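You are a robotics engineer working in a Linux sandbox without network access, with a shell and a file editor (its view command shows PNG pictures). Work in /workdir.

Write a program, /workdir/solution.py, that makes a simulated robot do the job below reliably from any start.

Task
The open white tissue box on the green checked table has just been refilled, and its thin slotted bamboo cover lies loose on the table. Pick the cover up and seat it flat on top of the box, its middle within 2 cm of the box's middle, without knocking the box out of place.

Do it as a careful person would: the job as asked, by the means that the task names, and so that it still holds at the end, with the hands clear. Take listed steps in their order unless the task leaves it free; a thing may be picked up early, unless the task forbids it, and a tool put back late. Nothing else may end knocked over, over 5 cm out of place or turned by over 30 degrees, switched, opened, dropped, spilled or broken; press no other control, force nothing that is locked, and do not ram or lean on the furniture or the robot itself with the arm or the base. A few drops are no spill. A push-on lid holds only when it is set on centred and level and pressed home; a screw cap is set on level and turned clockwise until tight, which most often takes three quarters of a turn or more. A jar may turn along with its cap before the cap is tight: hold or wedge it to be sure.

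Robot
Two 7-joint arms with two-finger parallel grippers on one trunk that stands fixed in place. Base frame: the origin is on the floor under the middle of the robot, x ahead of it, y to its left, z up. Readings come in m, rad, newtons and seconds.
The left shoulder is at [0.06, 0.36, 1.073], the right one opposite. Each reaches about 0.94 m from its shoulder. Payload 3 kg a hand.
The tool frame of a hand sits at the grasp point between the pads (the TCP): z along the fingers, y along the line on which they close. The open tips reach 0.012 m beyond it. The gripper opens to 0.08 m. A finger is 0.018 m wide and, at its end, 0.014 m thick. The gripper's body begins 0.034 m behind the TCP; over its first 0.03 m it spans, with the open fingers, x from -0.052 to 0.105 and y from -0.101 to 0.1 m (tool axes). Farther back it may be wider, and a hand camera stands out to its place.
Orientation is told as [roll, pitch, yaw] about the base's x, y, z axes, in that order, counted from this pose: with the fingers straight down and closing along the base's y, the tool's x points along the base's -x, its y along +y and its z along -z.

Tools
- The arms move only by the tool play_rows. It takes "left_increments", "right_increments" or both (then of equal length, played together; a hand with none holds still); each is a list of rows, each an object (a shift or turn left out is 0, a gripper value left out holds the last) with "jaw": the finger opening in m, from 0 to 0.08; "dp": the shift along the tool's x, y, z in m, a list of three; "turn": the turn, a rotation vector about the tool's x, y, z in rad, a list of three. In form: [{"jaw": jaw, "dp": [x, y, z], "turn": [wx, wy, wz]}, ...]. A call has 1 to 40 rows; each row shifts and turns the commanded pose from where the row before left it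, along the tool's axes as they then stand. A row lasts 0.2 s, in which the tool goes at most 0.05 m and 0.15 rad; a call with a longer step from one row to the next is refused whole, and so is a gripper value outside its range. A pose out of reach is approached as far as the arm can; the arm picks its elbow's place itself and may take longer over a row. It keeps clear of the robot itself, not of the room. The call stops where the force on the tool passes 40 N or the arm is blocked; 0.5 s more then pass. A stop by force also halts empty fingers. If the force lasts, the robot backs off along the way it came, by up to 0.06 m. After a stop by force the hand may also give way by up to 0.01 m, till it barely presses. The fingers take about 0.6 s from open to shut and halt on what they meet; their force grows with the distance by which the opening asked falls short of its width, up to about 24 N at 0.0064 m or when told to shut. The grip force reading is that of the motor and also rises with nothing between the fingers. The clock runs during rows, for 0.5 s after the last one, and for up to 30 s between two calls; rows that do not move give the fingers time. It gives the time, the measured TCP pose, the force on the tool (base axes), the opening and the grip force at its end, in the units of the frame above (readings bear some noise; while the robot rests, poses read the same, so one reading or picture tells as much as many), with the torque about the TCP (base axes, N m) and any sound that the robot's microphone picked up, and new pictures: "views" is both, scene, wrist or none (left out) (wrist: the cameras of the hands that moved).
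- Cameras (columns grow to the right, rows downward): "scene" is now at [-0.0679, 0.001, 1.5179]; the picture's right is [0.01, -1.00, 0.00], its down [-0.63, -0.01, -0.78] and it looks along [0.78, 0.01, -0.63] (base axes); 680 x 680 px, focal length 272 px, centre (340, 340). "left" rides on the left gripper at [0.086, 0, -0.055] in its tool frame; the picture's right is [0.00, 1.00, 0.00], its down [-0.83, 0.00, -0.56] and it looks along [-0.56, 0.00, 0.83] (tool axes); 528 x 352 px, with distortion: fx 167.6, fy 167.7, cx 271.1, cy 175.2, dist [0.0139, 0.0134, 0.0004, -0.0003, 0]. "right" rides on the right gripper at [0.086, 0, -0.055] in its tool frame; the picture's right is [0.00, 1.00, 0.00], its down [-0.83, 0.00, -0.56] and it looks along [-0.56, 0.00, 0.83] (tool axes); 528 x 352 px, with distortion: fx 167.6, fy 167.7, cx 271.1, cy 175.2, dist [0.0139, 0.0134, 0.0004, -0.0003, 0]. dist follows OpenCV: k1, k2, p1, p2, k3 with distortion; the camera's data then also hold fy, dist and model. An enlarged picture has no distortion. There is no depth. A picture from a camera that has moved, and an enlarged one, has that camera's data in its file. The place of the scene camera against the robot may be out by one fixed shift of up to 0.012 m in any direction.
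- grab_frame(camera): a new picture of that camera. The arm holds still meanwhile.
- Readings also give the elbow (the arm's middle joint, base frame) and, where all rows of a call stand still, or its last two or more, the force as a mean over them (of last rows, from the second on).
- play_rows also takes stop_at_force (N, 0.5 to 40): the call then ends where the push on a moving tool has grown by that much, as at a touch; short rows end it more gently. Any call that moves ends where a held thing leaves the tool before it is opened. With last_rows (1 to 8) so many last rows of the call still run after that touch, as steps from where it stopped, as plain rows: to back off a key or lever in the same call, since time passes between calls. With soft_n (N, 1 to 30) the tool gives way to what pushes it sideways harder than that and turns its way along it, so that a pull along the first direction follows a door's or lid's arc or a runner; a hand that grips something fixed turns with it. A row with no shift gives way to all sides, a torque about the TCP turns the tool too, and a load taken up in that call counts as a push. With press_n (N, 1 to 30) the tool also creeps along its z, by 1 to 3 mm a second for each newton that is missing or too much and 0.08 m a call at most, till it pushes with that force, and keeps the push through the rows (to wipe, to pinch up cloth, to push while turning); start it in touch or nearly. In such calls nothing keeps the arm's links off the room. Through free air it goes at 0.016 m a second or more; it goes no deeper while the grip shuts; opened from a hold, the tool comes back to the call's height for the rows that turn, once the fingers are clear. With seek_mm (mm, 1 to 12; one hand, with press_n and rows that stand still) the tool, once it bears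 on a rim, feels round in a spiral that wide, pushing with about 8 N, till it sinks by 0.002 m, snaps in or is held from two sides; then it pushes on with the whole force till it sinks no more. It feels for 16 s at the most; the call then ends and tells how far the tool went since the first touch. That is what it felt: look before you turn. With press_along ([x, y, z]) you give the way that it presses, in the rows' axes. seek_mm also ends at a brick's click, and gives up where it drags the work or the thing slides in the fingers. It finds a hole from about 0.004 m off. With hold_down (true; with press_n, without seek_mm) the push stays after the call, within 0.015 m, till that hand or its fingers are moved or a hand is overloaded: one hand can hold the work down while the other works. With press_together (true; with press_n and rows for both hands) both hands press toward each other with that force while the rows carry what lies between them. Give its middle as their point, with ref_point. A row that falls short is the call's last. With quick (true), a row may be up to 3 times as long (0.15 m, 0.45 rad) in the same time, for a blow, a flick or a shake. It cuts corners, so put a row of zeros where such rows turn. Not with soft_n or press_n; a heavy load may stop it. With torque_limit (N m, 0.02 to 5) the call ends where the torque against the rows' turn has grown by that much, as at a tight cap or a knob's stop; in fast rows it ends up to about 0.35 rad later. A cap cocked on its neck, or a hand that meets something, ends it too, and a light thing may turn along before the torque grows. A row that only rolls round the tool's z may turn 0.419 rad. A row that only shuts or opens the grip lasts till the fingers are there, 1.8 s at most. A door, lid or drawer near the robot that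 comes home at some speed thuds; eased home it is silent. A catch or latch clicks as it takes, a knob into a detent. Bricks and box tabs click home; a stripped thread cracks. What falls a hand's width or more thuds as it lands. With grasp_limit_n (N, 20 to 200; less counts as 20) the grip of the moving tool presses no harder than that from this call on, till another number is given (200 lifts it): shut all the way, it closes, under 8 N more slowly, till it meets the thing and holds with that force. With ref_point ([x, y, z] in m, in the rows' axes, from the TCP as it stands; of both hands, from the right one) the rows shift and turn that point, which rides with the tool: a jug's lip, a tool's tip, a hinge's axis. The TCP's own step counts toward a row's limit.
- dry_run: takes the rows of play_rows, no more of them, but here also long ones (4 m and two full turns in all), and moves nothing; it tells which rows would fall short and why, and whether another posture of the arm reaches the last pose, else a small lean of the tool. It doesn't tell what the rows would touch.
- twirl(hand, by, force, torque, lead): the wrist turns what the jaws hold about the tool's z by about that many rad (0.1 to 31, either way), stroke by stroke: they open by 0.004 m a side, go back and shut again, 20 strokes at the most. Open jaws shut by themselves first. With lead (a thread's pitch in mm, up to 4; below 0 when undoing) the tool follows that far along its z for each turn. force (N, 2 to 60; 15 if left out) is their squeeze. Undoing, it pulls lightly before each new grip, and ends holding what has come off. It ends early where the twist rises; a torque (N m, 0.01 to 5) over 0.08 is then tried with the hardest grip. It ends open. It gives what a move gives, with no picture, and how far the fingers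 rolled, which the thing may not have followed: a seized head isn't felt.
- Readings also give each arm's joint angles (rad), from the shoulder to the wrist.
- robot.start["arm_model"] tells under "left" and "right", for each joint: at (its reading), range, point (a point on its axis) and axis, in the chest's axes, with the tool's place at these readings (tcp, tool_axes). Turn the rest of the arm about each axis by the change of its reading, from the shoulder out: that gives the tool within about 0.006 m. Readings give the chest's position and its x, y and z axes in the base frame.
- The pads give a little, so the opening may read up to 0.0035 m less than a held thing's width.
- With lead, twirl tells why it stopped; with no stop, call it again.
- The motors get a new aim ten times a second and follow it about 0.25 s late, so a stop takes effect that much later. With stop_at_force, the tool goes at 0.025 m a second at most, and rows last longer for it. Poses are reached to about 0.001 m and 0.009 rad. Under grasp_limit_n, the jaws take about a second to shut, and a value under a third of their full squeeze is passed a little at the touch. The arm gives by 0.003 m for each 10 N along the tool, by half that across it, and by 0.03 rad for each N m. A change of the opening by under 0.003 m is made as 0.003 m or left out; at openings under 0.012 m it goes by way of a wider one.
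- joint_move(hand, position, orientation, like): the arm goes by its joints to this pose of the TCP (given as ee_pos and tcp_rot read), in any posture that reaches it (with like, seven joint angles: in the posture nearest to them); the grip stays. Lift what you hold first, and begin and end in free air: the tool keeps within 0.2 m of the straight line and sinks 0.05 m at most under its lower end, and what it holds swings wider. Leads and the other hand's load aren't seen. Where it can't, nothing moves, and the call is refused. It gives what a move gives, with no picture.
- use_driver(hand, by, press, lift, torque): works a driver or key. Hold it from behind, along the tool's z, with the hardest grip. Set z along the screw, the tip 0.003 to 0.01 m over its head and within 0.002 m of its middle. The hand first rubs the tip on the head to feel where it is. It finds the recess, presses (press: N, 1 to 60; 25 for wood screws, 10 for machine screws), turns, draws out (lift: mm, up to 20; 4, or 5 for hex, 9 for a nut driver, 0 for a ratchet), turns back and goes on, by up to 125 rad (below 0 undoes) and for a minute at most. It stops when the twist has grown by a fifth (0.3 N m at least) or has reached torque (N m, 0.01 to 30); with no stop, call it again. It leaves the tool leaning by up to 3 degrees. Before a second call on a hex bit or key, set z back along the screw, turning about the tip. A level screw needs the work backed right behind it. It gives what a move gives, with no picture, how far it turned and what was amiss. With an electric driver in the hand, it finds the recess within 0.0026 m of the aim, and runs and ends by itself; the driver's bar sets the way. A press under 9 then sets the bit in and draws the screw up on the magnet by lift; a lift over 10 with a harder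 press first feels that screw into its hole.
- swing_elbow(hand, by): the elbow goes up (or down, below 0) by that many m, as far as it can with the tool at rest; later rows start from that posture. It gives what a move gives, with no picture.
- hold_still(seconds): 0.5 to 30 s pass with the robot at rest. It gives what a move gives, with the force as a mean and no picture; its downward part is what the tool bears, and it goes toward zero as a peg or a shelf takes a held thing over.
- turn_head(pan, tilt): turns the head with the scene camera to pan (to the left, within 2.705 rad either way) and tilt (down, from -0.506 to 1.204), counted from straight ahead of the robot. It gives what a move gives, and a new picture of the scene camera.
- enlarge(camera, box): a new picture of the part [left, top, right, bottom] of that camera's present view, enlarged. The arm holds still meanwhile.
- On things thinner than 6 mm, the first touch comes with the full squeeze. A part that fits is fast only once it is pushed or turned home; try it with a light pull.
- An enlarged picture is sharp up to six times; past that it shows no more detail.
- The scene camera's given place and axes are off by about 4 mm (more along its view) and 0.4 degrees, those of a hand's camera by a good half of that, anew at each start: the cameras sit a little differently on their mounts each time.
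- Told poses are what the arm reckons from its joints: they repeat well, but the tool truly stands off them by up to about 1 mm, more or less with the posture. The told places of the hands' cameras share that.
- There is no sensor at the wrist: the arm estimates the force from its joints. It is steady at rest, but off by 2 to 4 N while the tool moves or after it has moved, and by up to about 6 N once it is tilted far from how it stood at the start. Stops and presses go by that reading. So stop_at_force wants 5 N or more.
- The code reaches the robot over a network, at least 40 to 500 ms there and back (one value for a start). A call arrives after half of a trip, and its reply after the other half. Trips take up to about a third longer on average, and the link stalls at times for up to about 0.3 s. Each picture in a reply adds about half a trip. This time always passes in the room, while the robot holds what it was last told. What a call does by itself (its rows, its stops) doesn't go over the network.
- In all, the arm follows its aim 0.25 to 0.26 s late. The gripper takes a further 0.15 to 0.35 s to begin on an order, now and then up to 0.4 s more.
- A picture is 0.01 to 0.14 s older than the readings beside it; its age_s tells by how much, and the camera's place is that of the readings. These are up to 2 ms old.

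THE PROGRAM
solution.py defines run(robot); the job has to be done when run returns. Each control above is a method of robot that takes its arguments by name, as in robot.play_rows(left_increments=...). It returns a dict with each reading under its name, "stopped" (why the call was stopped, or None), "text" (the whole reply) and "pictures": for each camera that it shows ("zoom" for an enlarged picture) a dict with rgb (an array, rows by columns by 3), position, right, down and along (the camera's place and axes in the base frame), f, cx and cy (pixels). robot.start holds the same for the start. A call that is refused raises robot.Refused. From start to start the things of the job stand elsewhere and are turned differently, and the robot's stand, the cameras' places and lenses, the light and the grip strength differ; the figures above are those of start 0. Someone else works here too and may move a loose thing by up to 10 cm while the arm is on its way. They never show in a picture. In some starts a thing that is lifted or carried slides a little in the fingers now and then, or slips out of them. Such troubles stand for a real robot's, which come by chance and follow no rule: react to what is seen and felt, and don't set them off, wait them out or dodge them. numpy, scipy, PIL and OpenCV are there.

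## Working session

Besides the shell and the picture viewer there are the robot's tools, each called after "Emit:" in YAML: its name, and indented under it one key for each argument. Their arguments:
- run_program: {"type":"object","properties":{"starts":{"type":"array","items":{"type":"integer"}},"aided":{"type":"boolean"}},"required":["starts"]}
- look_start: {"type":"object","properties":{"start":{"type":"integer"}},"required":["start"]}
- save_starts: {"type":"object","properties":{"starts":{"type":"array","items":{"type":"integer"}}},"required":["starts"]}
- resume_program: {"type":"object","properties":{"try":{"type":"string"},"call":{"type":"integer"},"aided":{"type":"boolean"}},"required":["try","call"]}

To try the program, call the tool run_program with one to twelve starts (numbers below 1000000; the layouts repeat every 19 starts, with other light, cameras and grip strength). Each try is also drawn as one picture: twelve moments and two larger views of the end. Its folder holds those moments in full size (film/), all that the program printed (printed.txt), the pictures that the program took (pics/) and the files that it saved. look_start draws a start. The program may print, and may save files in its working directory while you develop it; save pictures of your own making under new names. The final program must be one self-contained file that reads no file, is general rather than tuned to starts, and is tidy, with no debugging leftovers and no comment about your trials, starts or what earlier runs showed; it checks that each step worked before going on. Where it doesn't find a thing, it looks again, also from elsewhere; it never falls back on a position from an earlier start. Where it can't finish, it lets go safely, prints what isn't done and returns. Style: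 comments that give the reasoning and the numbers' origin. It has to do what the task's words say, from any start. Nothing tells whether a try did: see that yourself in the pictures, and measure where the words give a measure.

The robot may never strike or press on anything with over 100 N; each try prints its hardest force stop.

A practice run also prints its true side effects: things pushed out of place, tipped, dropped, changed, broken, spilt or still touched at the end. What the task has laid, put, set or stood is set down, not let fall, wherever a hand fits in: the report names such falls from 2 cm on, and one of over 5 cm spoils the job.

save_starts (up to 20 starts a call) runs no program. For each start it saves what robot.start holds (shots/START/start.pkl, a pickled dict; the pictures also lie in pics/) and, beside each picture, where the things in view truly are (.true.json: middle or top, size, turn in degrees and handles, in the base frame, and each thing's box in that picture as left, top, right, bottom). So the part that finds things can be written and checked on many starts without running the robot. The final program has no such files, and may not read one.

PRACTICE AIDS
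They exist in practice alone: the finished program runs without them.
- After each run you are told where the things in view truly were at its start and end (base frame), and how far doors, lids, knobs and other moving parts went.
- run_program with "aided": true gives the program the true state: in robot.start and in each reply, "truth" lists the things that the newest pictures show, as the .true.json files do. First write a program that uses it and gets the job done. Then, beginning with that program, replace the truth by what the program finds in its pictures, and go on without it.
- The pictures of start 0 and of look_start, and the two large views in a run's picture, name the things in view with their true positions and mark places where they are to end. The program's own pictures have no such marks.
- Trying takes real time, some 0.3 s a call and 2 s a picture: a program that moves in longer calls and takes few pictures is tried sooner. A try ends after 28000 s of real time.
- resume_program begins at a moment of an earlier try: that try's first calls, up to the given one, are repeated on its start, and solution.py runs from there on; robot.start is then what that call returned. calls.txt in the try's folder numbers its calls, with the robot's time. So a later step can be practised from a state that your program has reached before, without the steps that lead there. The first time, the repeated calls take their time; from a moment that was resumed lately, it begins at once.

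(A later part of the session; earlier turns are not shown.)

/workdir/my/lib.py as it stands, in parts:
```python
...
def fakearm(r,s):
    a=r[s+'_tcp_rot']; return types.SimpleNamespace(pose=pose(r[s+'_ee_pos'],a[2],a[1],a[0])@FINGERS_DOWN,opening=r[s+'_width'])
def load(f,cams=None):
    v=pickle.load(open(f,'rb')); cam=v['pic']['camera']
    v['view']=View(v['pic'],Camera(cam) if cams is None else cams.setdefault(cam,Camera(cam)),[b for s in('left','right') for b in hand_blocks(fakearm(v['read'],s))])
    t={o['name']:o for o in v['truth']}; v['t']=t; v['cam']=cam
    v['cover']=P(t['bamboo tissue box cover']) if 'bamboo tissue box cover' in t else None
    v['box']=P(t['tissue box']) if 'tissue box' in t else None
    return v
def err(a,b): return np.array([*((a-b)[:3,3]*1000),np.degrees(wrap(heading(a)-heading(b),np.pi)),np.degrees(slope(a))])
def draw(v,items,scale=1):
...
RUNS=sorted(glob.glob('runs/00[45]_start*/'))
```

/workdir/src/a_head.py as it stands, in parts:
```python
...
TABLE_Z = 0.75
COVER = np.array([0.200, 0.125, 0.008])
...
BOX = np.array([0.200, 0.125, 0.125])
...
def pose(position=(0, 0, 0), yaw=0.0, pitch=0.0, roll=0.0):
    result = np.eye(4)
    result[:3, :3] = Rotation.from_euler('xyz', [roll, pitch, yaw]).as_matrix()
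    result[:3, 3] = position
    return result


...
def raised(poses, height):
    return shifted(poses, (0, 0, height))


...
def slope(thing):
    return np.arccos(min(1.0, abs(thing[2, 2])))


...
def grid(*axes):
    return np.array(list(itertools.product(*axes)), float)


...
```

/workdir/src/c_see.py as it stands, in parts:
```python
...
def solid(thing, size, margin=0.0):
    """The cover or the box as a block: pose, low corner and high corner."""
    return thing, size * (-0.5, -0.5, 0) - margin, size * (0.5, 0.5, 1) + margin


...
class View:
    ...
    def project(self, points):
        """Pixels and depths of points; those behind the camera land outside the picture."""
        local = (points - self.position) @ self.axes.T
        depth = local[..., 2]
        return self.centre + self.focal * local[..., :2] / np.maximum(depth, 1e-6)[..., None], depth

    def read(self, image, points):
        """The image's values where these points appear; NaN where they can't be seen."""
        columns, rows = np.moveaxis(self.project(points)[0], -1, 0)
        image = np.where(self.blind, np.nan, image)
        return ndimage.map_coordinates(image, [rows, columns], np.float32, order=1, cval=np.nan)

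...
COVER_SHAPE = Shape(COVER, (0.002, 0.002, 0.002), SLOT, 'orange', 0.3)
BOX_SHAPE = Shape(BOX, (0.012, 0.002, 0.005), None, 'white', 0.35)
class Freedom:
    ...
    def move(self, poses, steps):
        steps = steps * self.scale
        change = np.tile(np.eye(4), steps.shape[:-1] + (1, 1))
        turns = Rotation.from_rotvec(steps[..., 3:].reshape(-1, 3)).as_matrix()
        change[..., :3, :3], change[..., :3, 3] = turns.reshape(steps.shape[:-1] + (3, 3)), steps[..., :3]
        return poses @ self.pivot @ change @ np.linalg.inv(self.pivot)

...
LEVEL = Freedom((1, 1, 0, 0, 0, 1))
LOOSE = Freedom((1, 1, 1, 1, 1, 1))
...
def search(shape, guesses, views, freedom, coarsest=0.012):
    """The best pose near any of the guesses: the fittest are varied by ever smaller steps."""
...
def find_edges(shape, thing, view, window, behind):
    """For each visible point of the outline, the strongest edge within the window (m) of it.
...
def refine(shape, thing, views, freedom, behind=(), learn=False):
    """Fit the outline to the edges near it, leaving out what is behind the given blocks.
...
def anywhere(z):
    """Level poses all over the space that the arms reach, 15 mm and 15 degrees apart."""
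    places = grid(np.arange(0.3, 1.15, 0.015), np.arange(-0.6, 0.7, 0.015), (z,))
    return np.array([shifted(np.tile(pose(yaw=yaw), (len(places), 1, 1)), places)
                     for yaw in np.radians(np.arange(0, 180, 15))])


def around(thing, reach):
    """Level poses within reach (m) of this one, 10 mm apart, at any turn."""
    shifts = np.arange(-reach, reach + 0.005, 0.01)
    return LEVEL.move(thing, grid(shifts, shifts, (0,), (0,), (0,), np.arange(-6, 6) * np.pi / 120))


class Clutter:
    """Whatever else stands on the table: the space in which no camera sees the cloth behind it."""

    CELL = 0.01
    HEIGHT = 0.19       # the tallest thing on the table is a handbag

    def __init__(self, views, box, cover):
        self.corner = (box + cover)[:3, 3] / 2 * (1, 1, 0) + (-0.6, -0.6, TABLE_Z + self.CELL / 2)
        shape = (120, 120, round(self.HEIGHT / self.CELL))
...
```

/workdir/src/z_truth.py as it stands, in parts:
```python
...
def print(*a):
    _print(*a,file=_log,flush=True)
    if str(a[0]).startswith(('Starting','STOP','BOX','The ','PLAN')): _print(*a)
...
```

View /workdir/my/a.png

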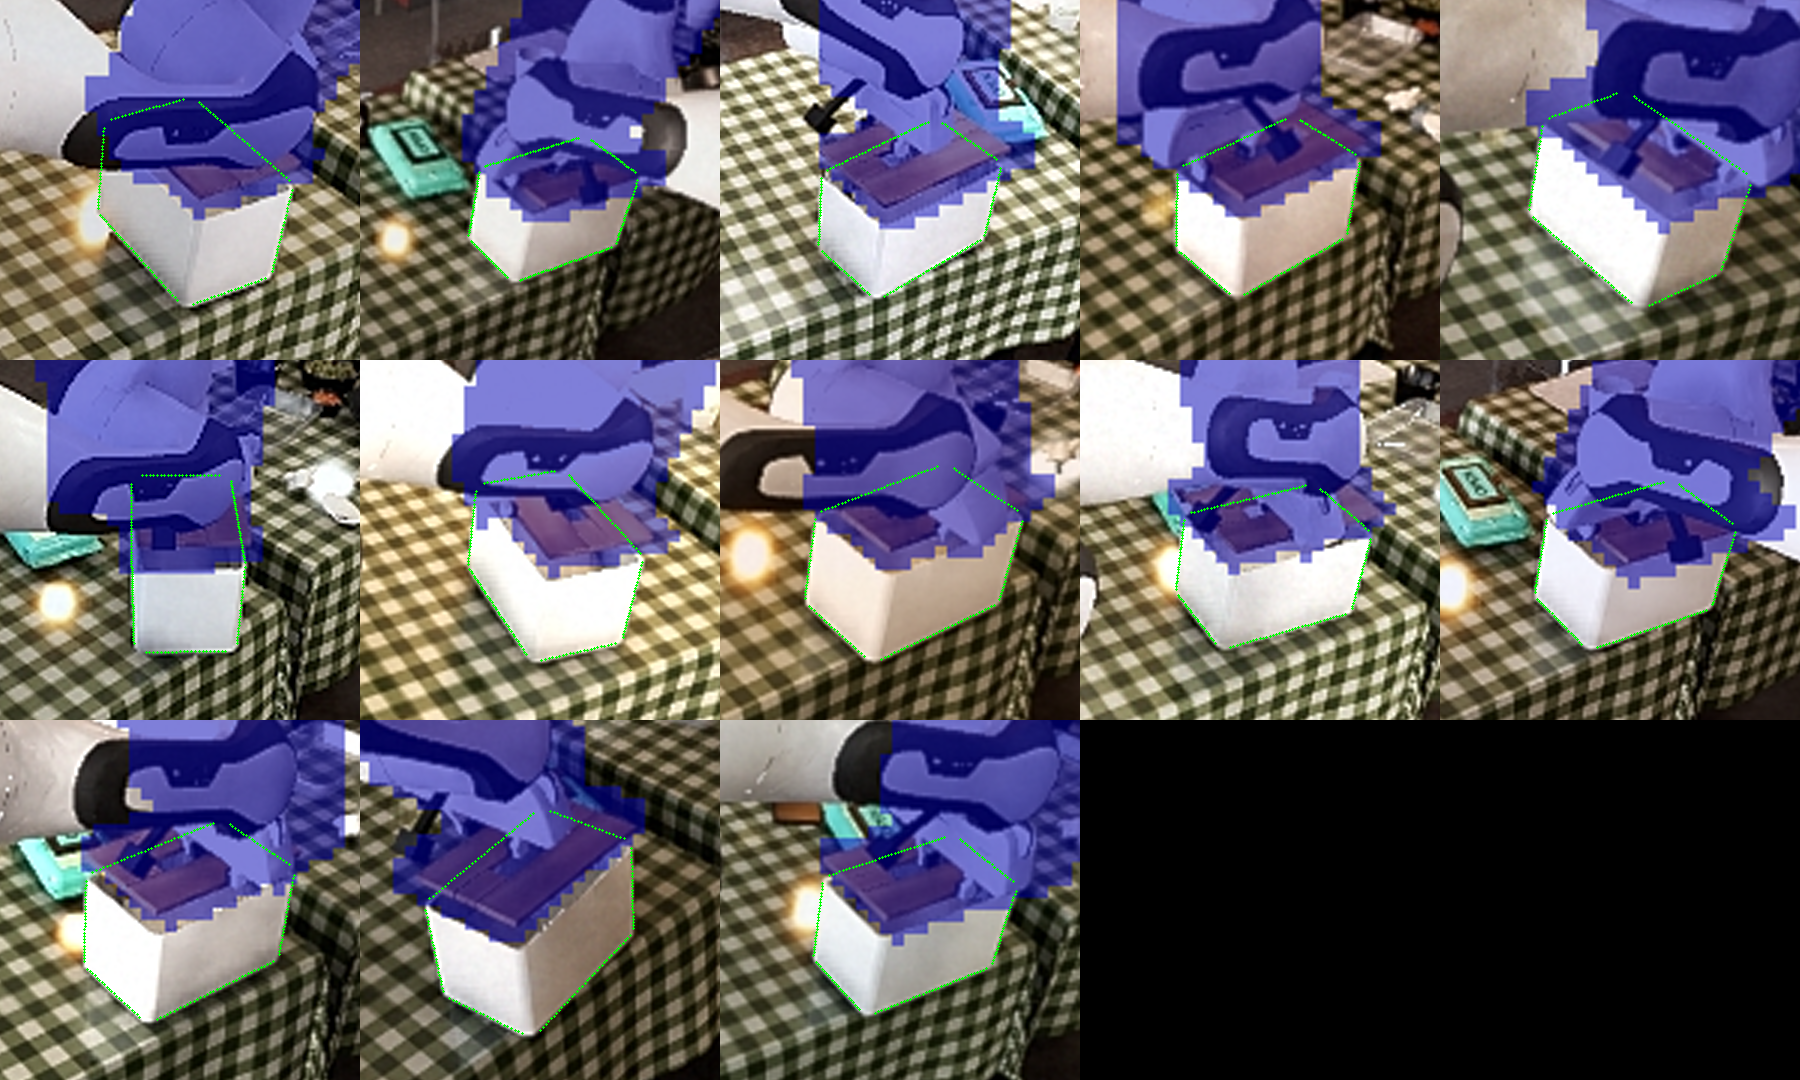

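```bash
cd /workdir && python3 - <<'EOF'
s=open('src/c_see.py').read()
old=s[s.index("def around(thing, reach):"):s.index("class Clutter:")]
new='''def around(thing, reach, turns=range(0, 180, 15)):
    """Level poses within reach (m) of this one, 10 mm apart, turned by these degrees."""
    shifts = np.arange(-reach, reach + 0.005, 0.01)
    return LEVEL.move(thing, grid(shifts, shifts, (0,), (0,), (0,), np.radians(turns)) / (1, 1, 1, 1, 1, 10))


def find(shape, guesses, views, freedom=LEVEL, behind=()):
    return refine(shape, search(shape, guesses, views, freedom), views, freedom, behind)


def find_cover(views, box, sightline):
    """The cover's pose and its support: flat on the table, flat on the rim, or else aslant.

    The sightline holds places where it may be, from the table upwards.
    """
    behind = [solid(box, BOX - (0, 0, 0.004))]
    best = max((find(COVER_SHAPE, guesses, views, LEVEL, behind)
                for guesses in (around(pose(sightline[0]), 0.07), around(raised(box, BOX[2]), 0.09))),
               key=lambda fit: fit[1])
    if best[1] > 0.85:
        return best
    chance = np.random.default_rng(0)
    guesses = np.tile(np.eye(4), (30000, 1, 1))
    angles = chance.uniform(0, (2 * np.pi, 1.45, np.pi), (len(guesses), 3))
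    guesses[:, :3, :3] = Rotation.from_euler('ZYZ', angles).as_matrix()
    guesses[:, :3, 3] = chance.choice(sightline, len(guesses)) + chance.normal(0, 0.015, (len(guesses), 3))
    aslant = find(COVER_SHAPE, guesses, views, LOOSE)
    return aslant if aslant[1] > best[1] + 0.08 else best


'''
s=s.replace(old,new)
open('src/c_see.py','w').write(s)
EOF
cat > my/t9.py <<'EOF'
exec(open('my/lib.py').read())
for d in RUNS[int(sys.argv[1])::2]:
    fs=sorted(glob.glob(d+'v*.pkl'))
    for i,f in enumerate(fs):
        v=pickle.load(open(f,'rb'))
        if v['who']=='survey' and v['kind']=='scene':
            cams={}; sc,w1,w2=[load(fs[i+k],cams) for k in (0,2,4)]; S=sc['view']; W=[w1['view'],w2['view']]
            t0=time.time()
            b,qb=find(BOX_SHAPE,anywhere(TABLE_Z),[S]); r=search(COVER_SHAPE,anywhere(TABLE_Z),[S],LEVEL)[:3,3]
            line=r+np.outer(np.linspace(0,0.2,11),S.position-r)
            c,qc=find_cover([S],b,line); t1=time.time()
            s=f"{f[5:-4]:18s} z={sc['cover'][2,3]:.2f} scene box {err(b,sc['box'])[[0,1,3]]} {qb:.2f} cover {err(c,sc['cover'])} {qc:.2f} {t1-t0:.1f}s\n"
            b=search(BOX_SHAPE,around(b,0.04),W,LEVEL); c,qc=find_cover(W,b,line)
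            b,qb=refine(BOX_SHAPE,b,W,LEVEL,[solid(c,COVER,0.003)],learn=True)
            print(s+f"{'':25s} wrist box {err(b,sc['box'])[[0,1,3]]} {qb:.2f} cover {err(c,sc['cover'])} {qc:.2f} {time.time()-t1:.1f}s",cams['left' if 'left' in cams else 'right'].mount[:3]*1000,flush=True)
EOF
(python3 my/t9.py 0 > my/o0.txt & python3 my/t9.py 1 > my/o1.txt; wait; cat my/o0.txt my/o1.txt)
```

```text
004_start1/v01     z=0.75 scene box [-2.7  0.8 -1. ] 0.88 cover [-4.1  1.4 -1.2  1.5  4.9] 0.92 3.5s
                          wrist box [ 1.5 -1.7 -0.5] 0.95 cover [ 1.5 -1.6  0.  -0.1  0. ] 0.98 1.5s [ 0.2 -0.1 -0.6]
004_start1/v08     z=0.75 scene box [-2.6  0.5 -0.7] 0.85 cover [-25.2  -3.3  15.9   1.4   2.6] 0.85 3.2s
                          wrist box [ 1.7 -1.9 -0.4] 0.94 cover [-0.  -1.6  0.  -0.6  0. ] 0.98 1.5s [ 0.1 -0.1  0.2]
004_start1/v23     z=0.88 scene box [-95.7  14.1   5.2] 0.56 cover [-4.2  1.2  0.   0.6  0. ] 0.79 3.4s
                          wrist box [-51.3  47.6   5.2] 0.69 cover [ 3.1  0.2  0.   0.9  0. ] 0.81 3.2s [-0.   0.2 -1.4]
004_start4/v01     z=0.75 scene box [  0.2  14.7   1.2] 0.91 cover [-18.4 -84.1 168.2  34.4  45.9] 0.73 3.6s
                          wrist box [-1.5 -1.1 -0.4] 0.96 cover [208.4 -48.7   0.   73.9   0. ] 0.31 3.0s [-0.1 -0.1 -0.5]
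004_start4/v16     z=0.88 scene box [  1.8  14.9   0.7] 0.68 cover [-75.9 -21.9  20.2  68.4  51.6] 0.81 3.4s
                          wrist box [-2.5 51.1 84.7] 0.83 cover [ 0.1 -2.9  0.   0.2  0. ] 0.92 1.4s [-0.1 -0.1  0. ]
005_start12/v01    z=0.75 scene box [ 5.4 -0.6  0.5] 0.97 cover [-3.1 -5.5  7.9  2.1  4.1] 0.95 3.3s
                          wrist box [-2.1 -1.3 -0.1] 0.97 cover [-0.7 -1.2  0.   0.2  0. ] 0.88 1.4s [-0.   0.2 -1.8]
005_start12/v16    z=0.88 scene box [-408.6  392.7   -9. ] 0.48 cover [ 27.6  -4.2 -13.   -1.6   1.5] 0.73 3.4s
                          wrist box [-411.6  336.2   -9. ] 0.00 cover [ 1.7 -5.2 -2.3 -0.1  1.1] 0.82 3.0s [ 0.  0.  0.]
005_start16/v01    z=0.75 scene box [-5.3  4.9  0.3] 0.91 cover [-3.6 -1.4  0.  -0.   0. ] 0.80 3.7s
                          wrist box [-2.2 -1.6  0.1] 0.97 cover [-1.1 -0.6  0.   0.1  0. ] 0.94 1.7s [ 0.  -0.1  1.3]
005_start16/v16    z=0.88 scene box [-5.   4.9  0.4] 0.71 cover [ 67.6   8.7 -52.7   0.6   2.2] 0.79 3.5s
                          wrist box [-1.9 -1.6  0.5] 1.00 cover [ 0.2 -1.7  0.   0.2  0. ] 0.76 2.9s [-0.1 -0.1 -0.2]
005_start19/v01    z=0.75 scene box [-0.1 -7.8 -1.3] 0.85 cover [-28.3 -19.5  33.    0.4   2.6] 0.93 3.3s
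                          wrist box [-3.3 -0.7 -0.2] 1.00 cover [-1.6 -0.4  0.  -0.2  0. ] 0.96 1.3s [ 0.   0.2 -0.8]
005_start19/v16    z=0.88 scene box [ 1.1 -8.5 -0.4] 0.63 cover [ 4.1 -7.4  0.   1.5  0. ] 0.78 3.5s
                          wrist box [-3.  -0.4 -0.6] 1.00 cover [-0.2 -0.   0.  -0.2  0. ] 0.78 2.9s [-0.1 -0.1 -0.2]
005_start3/v01     z=0.75 scene box [-10.5  16.   -0.1] 0.89 cover [-7.6 11.5  0.  -0.2  0. ] 0.92 2.7s
                          wrist box [-2.7  3.2 -0.1] 1.00 cover [-2.7  1.6  0.   0.5  0. ] 0.90 1.4s [-0.   0.   1.1]
005_start3/v16     z=0.88 scene box [-479.4  443.3  -89.9] 0.64 cover [-19.6  12.    9.8   1.4   2.1] 0.83 3.4s
                          wrist box [-479.4  386.7  -89.9] 0.00 cover [-1.1  2.8  1.4 -0.1  2.9] 0.84 2.8s [ 0.  0.  0.]
005_start8/v01     z=0.75 scene box [  1.6  12.9   0.3] 0.85 cover [  1.5  10.2   0.    0.    0. ] 0.92 2.7s
                          wrist box [-0.3  0.2 -0.2] 1.00 cover [ 1.6  0.1  0.  -0.3  0. ] 0.97 1.5s [-0.   0.2 -1.2]
005_start8/v09     z=0.75 scene box [  1.6  12.9   0.4] 0.85 cover [ 1.7 10.2  0.  -0.   0. ] 0.93 2.5s
                          wrist box [-0.1  0.6 -0.1] 1.00 cover [ 1.8 -0.1  0.  -0.1  0. ] 0.98 1.5s [-0.   0.3 -1.3]
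005_start8/v24     z=0.88 scene box [-143.5  148.1    0.4] 0.50 cover [-13.2  14.   12.8   2.8   2.6] 0.79 3.4s
                          wrist box [-81.5 143.2  88.2] 0.51 cover [ 1.8 -1.3 -0.9  0.4  0.4] 0.90 3.1s [-0.  -0.1  0.6]
004_start2/v01     z=0.75 scene box [ 4.2 -2.6 -1.2] 0.96 cover [ 1.4  1.5  0.   0.1  0. ] 0.97 2.7s
                          wrist box [-1.3 -2.2 -0.5] 0.99 cover [-0.6 -3.1  0.   0.4  0. ] 0.92 1.5s [ 0.   0.2 -0.6]
004_start2/v08     z=0.75 scene box [ 4.  -2.6 -1.3] 0.96 cover [ 6.1 -4.4  0.  -1.   0. ] 0.89 2.6s
                          wrist box [-1.1 -2.3 -0.4] 0.98 cover [ 0.  -4.7  0.  -0.4  0. ] 0.89 1.3s [ 0.   0.1 -0.1]
004_start2/v16     z=0.75 scene box [ 4.  -2.5 -1.2] 0.96 cover [ 7.1 -4.9  0.  -0.9  0. ] 0.86 2.6s
                          wrist box [ 1.3  1.3 -1.1] 0.96 cover [ 0.1  1.6  0.  -0.4  0. ] 0.96 1.5s [-0.2 -0.2  1.8]
004_start2/v31     z=0.88 scene box [ 4.4 -2.5 -1.5] 0.81 cover [10.5 -5.6 -3.9  0.2  3.1] 0.76 3.5s
                          wrist box [ 1.8  1.8 -1.3] 0.91 cover [ 2.3 -0.5  0.  -0.1  0. ] 0.96 1.5s [ 0.1 -0.3  1.2]
005_start11/v01    z=0.75 scene box [ 0.1 -2.  -0. ] 0.92 cover [ 2.4 -9.4  0.   0.5  0. ] 0.92 2.7s
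                          wrist box [ 0.4 -1.7 -0.1] 1.00 cover [ 2.4 -4.6  0.  -0.1  0. ] 0.95 1.5s [ 0.2  0.3 -3. ]
005_start11/v08    z=0.75 scene box [ 0.1 -2.   0.1] 0.92 cover [ 1.2 -7.2  0.  -0.7  0. ] 0.94 2.7s
                          wrist box [-0.  -1.4 -0.1] 1.00 cover [ 2.5 -5.4  0.   0.2  0. ] 0.95 1.4s [ 0.3  0.3 -3.3]
005_start11/v18    z=0.75 scene box [ 0.1 -2.2  0.1] 0.92 cover [ 1.7 -3.8  0.   3.2  0. ] 0.88 2.7s
                          wrist box [-0.  -1.6 -0.1] 1.00 cover [ 1.5 -5.   0.   0.2  0. ] 0.93 1.6s [ 0.2  0.2 -3.2]
005_start11/v33    z=0.88 scene box [ 0.2 -2.2  0.1] 0.68 cover [-15.2   1.3  13.6   2.3   3.3] 0.67 3.3s
                          wrist box [ 1.5 -1.7  0.2] 1.00 cover [ 5.2 -3.2 -4.2 -0.2  1.3] 0.83 3.1s [-0.  -0.1  0. ]
005_start14/v01    z=0.75 scene box [ 8.7 -7.6 -0.8] 1.00 cover [ 8.1 -7.6  0.   0.4  0. ] 0.94 2.7s
                          wrist box [-0.7 -3.7 -0.7] 0.99 cover [-1.  -2.7  0.   0.5  0. ] 1.00 1.5s [-0.2  0.   0.9]
005_start14/v10    z=0.75 scene box [ 8.6 -7.9 -1. ] 1.00 cover [ 9.3 -7.3  0.   0.4  0. ] 0.95 2.8s
                          wrist box [-0.8 -3.3 -0.7] 0.97 cover [ 0.  -1.8  0.   0.2  0. ] 0.98 1.4s [-0.2  0.1  0.8]
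005_start14/v25    z=0.88 scene box [-190.9  -14.    -3.7] 0.63 cover [-18.8  -8.4  15.8   1.9   3.9] 0.82 3.6s
                          wrist box [-160.3  -39.1   89.9] 0.39 cover [-0.9 -4.9 -0.9 -0.9  2.3] 0.81 3.1s [-0.   0.1 -0.1]
005_start18/v01    z=0.75 scene box [-9.1  3.3  0.2] 0.90 cover [-13.8   2.7   0.    0.5   0. ] 0.86 2.5s
                          wrist box [-5.5  1.1 -0.1] 0.98 cover [-5.4  1.3  0.   0.3  0. ] 0.94 1.3s [ 0.  -0.   0.7]
005_start18/v16    z=0.88 scene box [-399.   510.1   89.2] 0.61 cover [ 60.6   3.7 -57.2  52.7  72.6] 0.78 3.6s
                          wrist box [-399.7  453.5   89.2] 0.00 cover [-2.2  1.4 -0.2  0.5  1.9] 0.79 2.7s [ 0.  0.  0.]
005_start21/v01    z=0.75 scene box [-0.2 13.  -0.4] 0.96 cover [-4.  11.6  0.   0.3  0. ] 0.96 2.7s
                          wrist box [ 0.6  0.7 -0.8] 1.00 cover [ 2.1  0.4  0.   0.2  0. ] 0.97 1.5s [ 0.  -0.1  0.5]
005_start21/v08    z=0.75 scene box [-0.2 12.9 -0.4] 0.95 cover [-49.7  -2.   51.2   5.4   7.3] 0.85 3.6s
                          wrist box [ 1.2  0.3 -0.7] 1.00 cover [ 1.3 -1.2  0.  -0.2  0. ] 0.98 1.4s [ 0.  -0.1  0.8]
005_start21/v17    z=0.75 scene box [-0.1 13.  -0.5] 0.95 cover [-22.1   4.3  20.6   3.6   4.3] 0.82 3.6s
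                          wrist box [ 0.2  1.3 -0.5] 0.97 cover [ 0.7 -1.4  0.   0.8  0. ] 0.98 1.5s [ 0.   0.2 -0.3]
005_start21/v25    z=0.75 scene box [-0.1 13.  -0.5] 0.95 cover [-3.9  9.8  0.   0.8  0. ] 0.75 3.2s
                          wrist box [ 0.4  1.3 -0.5] 0.97 cover [ 0.5 -0.6  0.   0.6  0. ] 0.97 1.5s [ 0.1  0.2 -0.2]
005_start7/v01     z=0.75 scene box [-11.3  -7.1   1.8] 0.88 cover [-16.3  -6.1   0.   -0.5   0. ] 0.92 2.8s
                          wrist box [ 1.4  1.2  0.5] 1.00 cover [ 2.8 -0.5  0.   0.1  0. ] 0.94 1.5s [ 0.1  0.2 -1.1]
005_start7/v16     z=0.88 scene box [-92.1 -15.8 -40.7] 0.39 cover [-13.6  -8.4   2.    0.5   3.4] 0.94 3.5s
                          wrist box [-51.4  -9.6 -89.1] 0.37 cover [ 3.6 -2.1  0.   0.6  0. ] 0.89 1.5s [-0.1 -0.  -0. ]
```

```bash
cd /workdir && cat > my/t7.py <<'EOF'
exec(open('my/lib.py').read())
ims=[]
for f in ['runs/005_start11/v35.pkl','runs/005_start16/v18.pkl','runs/005_start19/v18.pkl','runs/005_start14/v27.pkl']:
    v=load(f); V=v['view']
    c,q=refine(COVER_SHAPE,v['cover'],[V],LEVEL); print(err(c,v['cover']),q,V.position-c[:3,3])
    S=5; im=draw(v,[],S); o=cv2.resize(cv2.applyColorMap(np.clip(V.measures['orange']*200,0,255).astype(np.uint8),cv2.COLORMAP_TURBO),None,fx=S,fy=S)
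    p,out,gap,st,px=find_edges(COVER_SHAPE,c,V,0.002,[])
    for a,g,s,x in zip(V.project(p)[0],gap,st,px):
        for i in (im,o): cv2.circle(i,tuple(np.round((a+.5)*S-.5).astype(int).tolist()),2,(0,0,255) if s<.3 else (255,255,255) if abs(g)<.001+x else (255,0,255),-1)
    x,y=(V.project(c[:3,3])[0]*S).astype(int); y=max(y,240)
    ims.append(np.hstack([i[y-240:y+260,x-420:x+420] for i in(im,o)]))
cv2.imwrite('my/a.png',np.vstack(ims))
EOF
python3 my/t7.py
```

```text
[ 3.9 -1.8  0.   0.   0. ] 0.7357859531772575 [-0.2  0.1  0.3]
[ 0.4 -2.1  0.   0.   0. ] 0.76 [-0.2  0.1  0.3]
[-0.3  0.   0.  -0.2  0. ] 0.782608695652174 [-0.2  0.1  0.3]
[-0.7 -4.2  0.  -0.6  0. ] 0.882943143812709 [-0.2  0.1  0.3]
```

View /workdir/my/a.png

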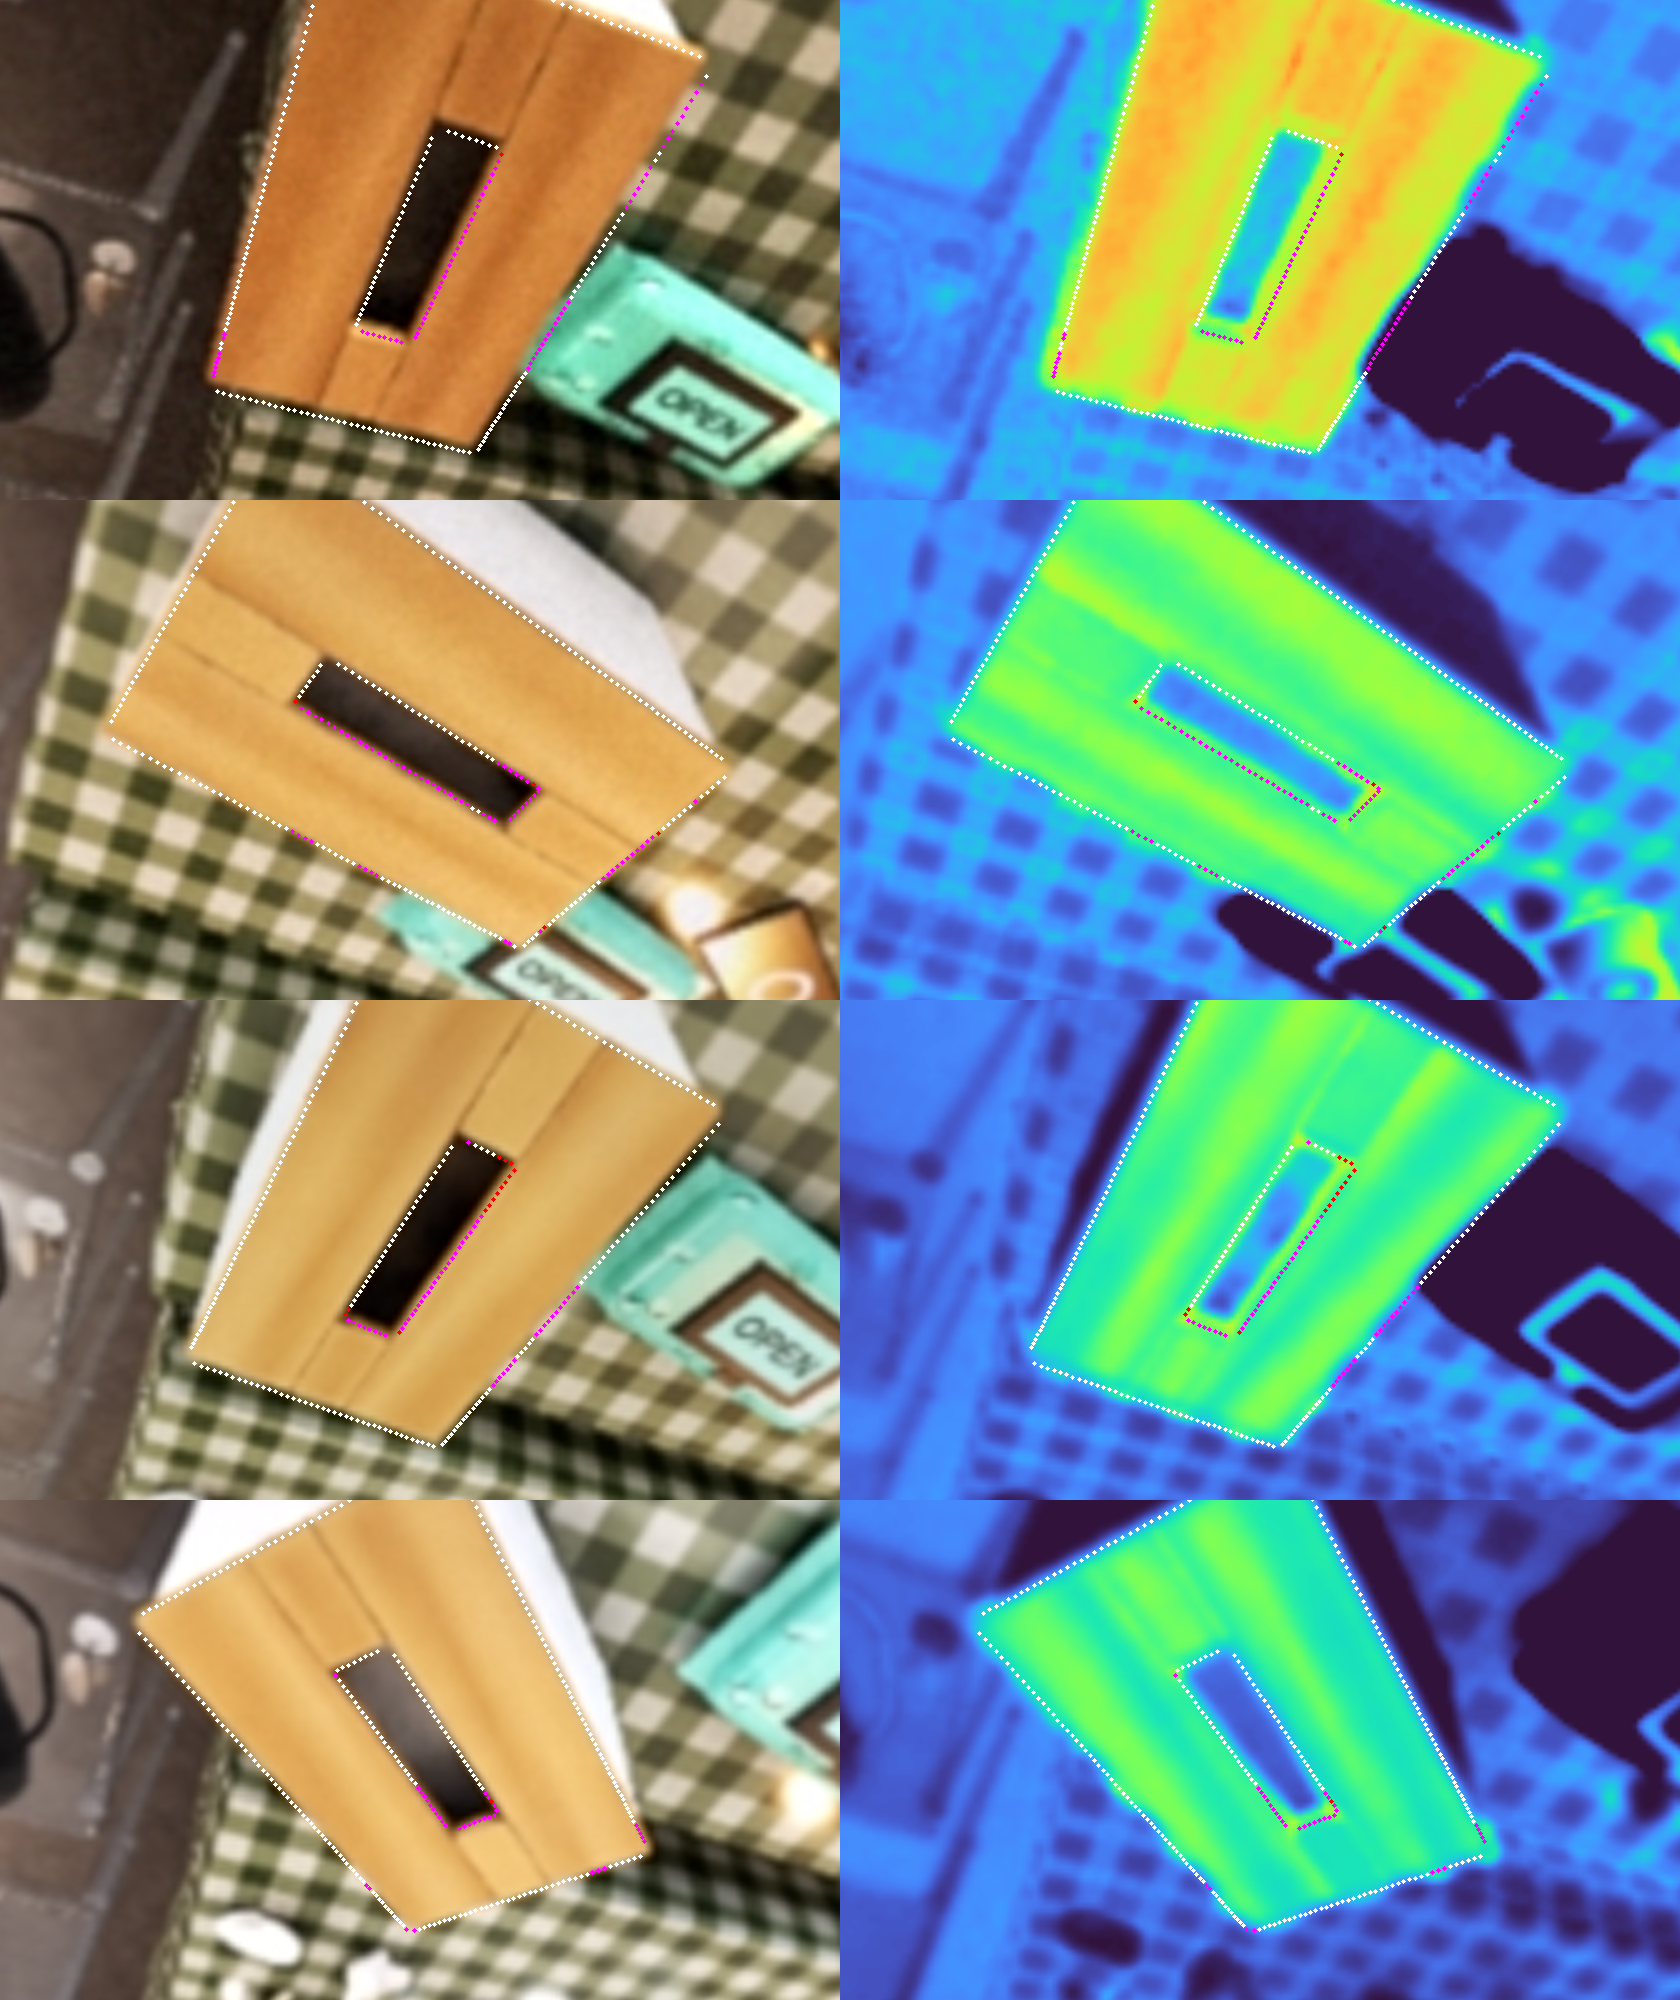

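```bash
cd /workdir && cat > my/t10.py <<'EOF'
exec(open('my/lib.py').read())
vs=[]
for d in RUNS:
    for f in sorted(glob.glob(d+'v*.pkl')):
        v=pickle.load(open(f,'rb'))
        if v['kind']=='zoom' or v['who'] not in('survey','pick'): continue
        v=load(f)
        if v['cover'] is None or v['box'] is None or v['t']['bamboo tissue box cover']['tilt']: continue
        V=v['view']; p,_=V.project(v['cover'][:3,3])
        if v['who']=='pick' and fakearm(v['read'],v['cam']).opening<0.055: continue
        if not (40<p[0]<V.size[0]-40 and 20<p[1]<V.size[1]-60): continue
        v['grp']=('scene' if v['cam']=='scene' else v['who'])+('_rim' if v['cover'][2,3]>.8 else '')
        if v['cam']=='scene': v['cover']=search(COVER_SHAPE,around(v['cover'],0.02,[0]),[V],LEVEL)
        vs.append(v)
for power,sig,pc,bias in[(0,3,30,0),(1,3,30,1/3),(1,6,30,1/3),(1,3,15,1/3),(.6,4,30,1/3),(1.5,4,30,1/3)]:
    out={}
    for v in vs:
        V=v['view']; V.camera.mount=np.zeros(6); o=v.setdefault('o',V.measures['orange']); L=np.exp(V.measures['bright'])
        V.measures['orange']=(o-np.percentile(o[~V.blind],pc))*(L/cv2.GaussianBlur(L,(0,0),sig))**power
        b=[solid(v['box'],BOX-(0,0,.004))]
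        c,q=refine(COVER_SHAPE,v['cover'],[V],LEVEL,b,learn=True)
        p,o_,gap,st,px=find_edges(COVER_SHAPE,c,V,0.002,b); g=(gap/px)[st>.3]
        cl,_=refine(COVER_SHAPE,c,[V],LOOSE,b)
        out.setdefault(v['grp'],[]).append((q,g.mean(),g.std(),np.degrees(slope(cl))))
    print(power,sig,pc)
    for k,a in sorted(out.items()):
        a=np.array(a); print('    %-11s n=%d support min %.2f mean %.2f  gap mean %.2f sd %.2f  loose slope mean %.1f max %.1f'%(k,len(a),a[:,0].min(),a[:,0].mean(),a[:,1].mean(),a[:,2].mean(),a[:,3].mean(),a[:,3].max()))
EOF
python3 my/t10.py
```

```text
0 3 30
    pick        n=45 support min 0.88 mean 0.98  gap mean 0.10 sd 0.68  loose slope mean 0.7 max 1.6
    scene       n=23 support min 0.63 mean 0.86  gap mean 0.03 sd 0.72  loose slope mean 1.0 max 2.6
    scene_rim   n=12 support min 0.53 mean 0.69  gap mean -0.28 sd 0.93  loose slope mean 1.8 max 3.2
    survey      n=31 support min 0.88 mean 0.96  gap mean 0.22 sd 0.59  loose slope mean 0.8 max 1.5
    survey_rim  n=24 support min 0.74 mean 0.84  gap mean 0.23 sd 0.89  loose slope mean 0.9 max 1.6
1 3 30
    pick        n=45 support min 0.92 mean 0.99  gap mean -0.10 sd 0.41  loose slope mean 0.4 max 0.9
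    scene       n=23 support min 0.42 mean 0.92  gap mean -0.45 sd 0.43  loose slope mean 1.5 max 2.3
    scene_rim   n=12 support min 0.60 mean 0.85  gap mean -0.53 sd 0.57  loose slope mean 2.2 max 2.7
    survey      n=31 support min 0.95 mean 1.00  gap mean -0.13 sd 0.28  loose slope mean 0.6 max 1.9
    survey_rim  n=24 support min 0.85 mean 0.98  gap mean 0.01 sd 0.52  loose slope mean 0.7 max 1.6
1 6 30
    pick        n=45 support min 0.89 mean 0.99  gap mean -0.20 sd 0.43  loose slope mean 0.3 max 0.9
    scene       n=23 support min 0.42 mean 0.87  gap mean -0.55 sd 0.52  loose slope mean 1.9 max 2.8
    scene_rim   n=12 support min 0.69 mean 0.85  gap mean -0.56 sd 0.56  loose slope mean 2.1 max 3.2
    survey      n=31 support min 0.95 mean 1.00  gap mean -0.23 sd 0.24  loose slope mean 0.6 max 1.5
    survey_rim  n=24 support min 0.97 mean 0.99  gap mean -0.08 sd 0.39  loose slope mean 0.5 max 1.4
1 3 15
    pick        n=45 support min 0.92 mean 0.99  gap mean -0.12 sd 0.41  loose slope mean 0.4 max 0.9
    scene       n=23 support min 0.42 mean 0.91  gap mean -0.48 sd 0.46  loose slope mean 1.6 max 2.4
    scene_rim   n=12 support min 0.61 mean 0.85  gap mean -0.55 sd 0.56  loose slope mean 2.3 max 2.8
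    survey      n=31 support min 0.94 mean 1.00  gap mean -0.16 sd 0.27  loose slope mean 0.6 max 1.9
    survey_rim  n=24 support min 0.87 mean 0.98  gap mean -0.01 sd 0.50  loose slope mean 0.7 max 1.6
0.6 4 30
    pick        n=45 support min 0.90 mean 0.99  gap mean -0.04 sd 0.48  loose slope mean 0.5 max 1.1
    scene       n=23 support min 0.41 mean 0.95  gap mean -0.30 sd 0.42  loose slope mean 1.0 max 1.8
    scene_rim   n=12 support min 0.60 mean 0.83  gap mean -0.45 sd 0.65  loose slope mean 2.1 max 3.0
    survey      n=31 support min 0.94 mean 1.00  gap mean -0.01 sd 0.35  loose slope mean 0.6 max 1.9
    survey_rim  n=24 support min 0.82 mean 0.94  gap mean 0.11 sd 0.66  loose slope mean 0.8 max 1.4
1.5 4 30
    pick        n=45 support min 0.87 mean 0.98  gap mean -0.26 sd 0.48  loose slope mean 0.3 max 0.9
    scene       n=23 support min 0.41 mean 0.76  gap mean -0.65 sd 0.64  loose slope mean 2.4 max 3.6
    scene_rim   n=12 support min 0.53 mean 0.83  gap mean -0.62 sd 0.59  loose slope mean 2.5 max 3.7
    survey      n=31 support min 0.72 mean 0.98  gap mean -0.33 sd 0.33  loose slope mean 0.9 max 2.2
    survey_rim  n=24 support min 0.99 mean 1.00  gap mean -0.16 sd 0.33  loose slope mean 0.5 max 1.5
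```

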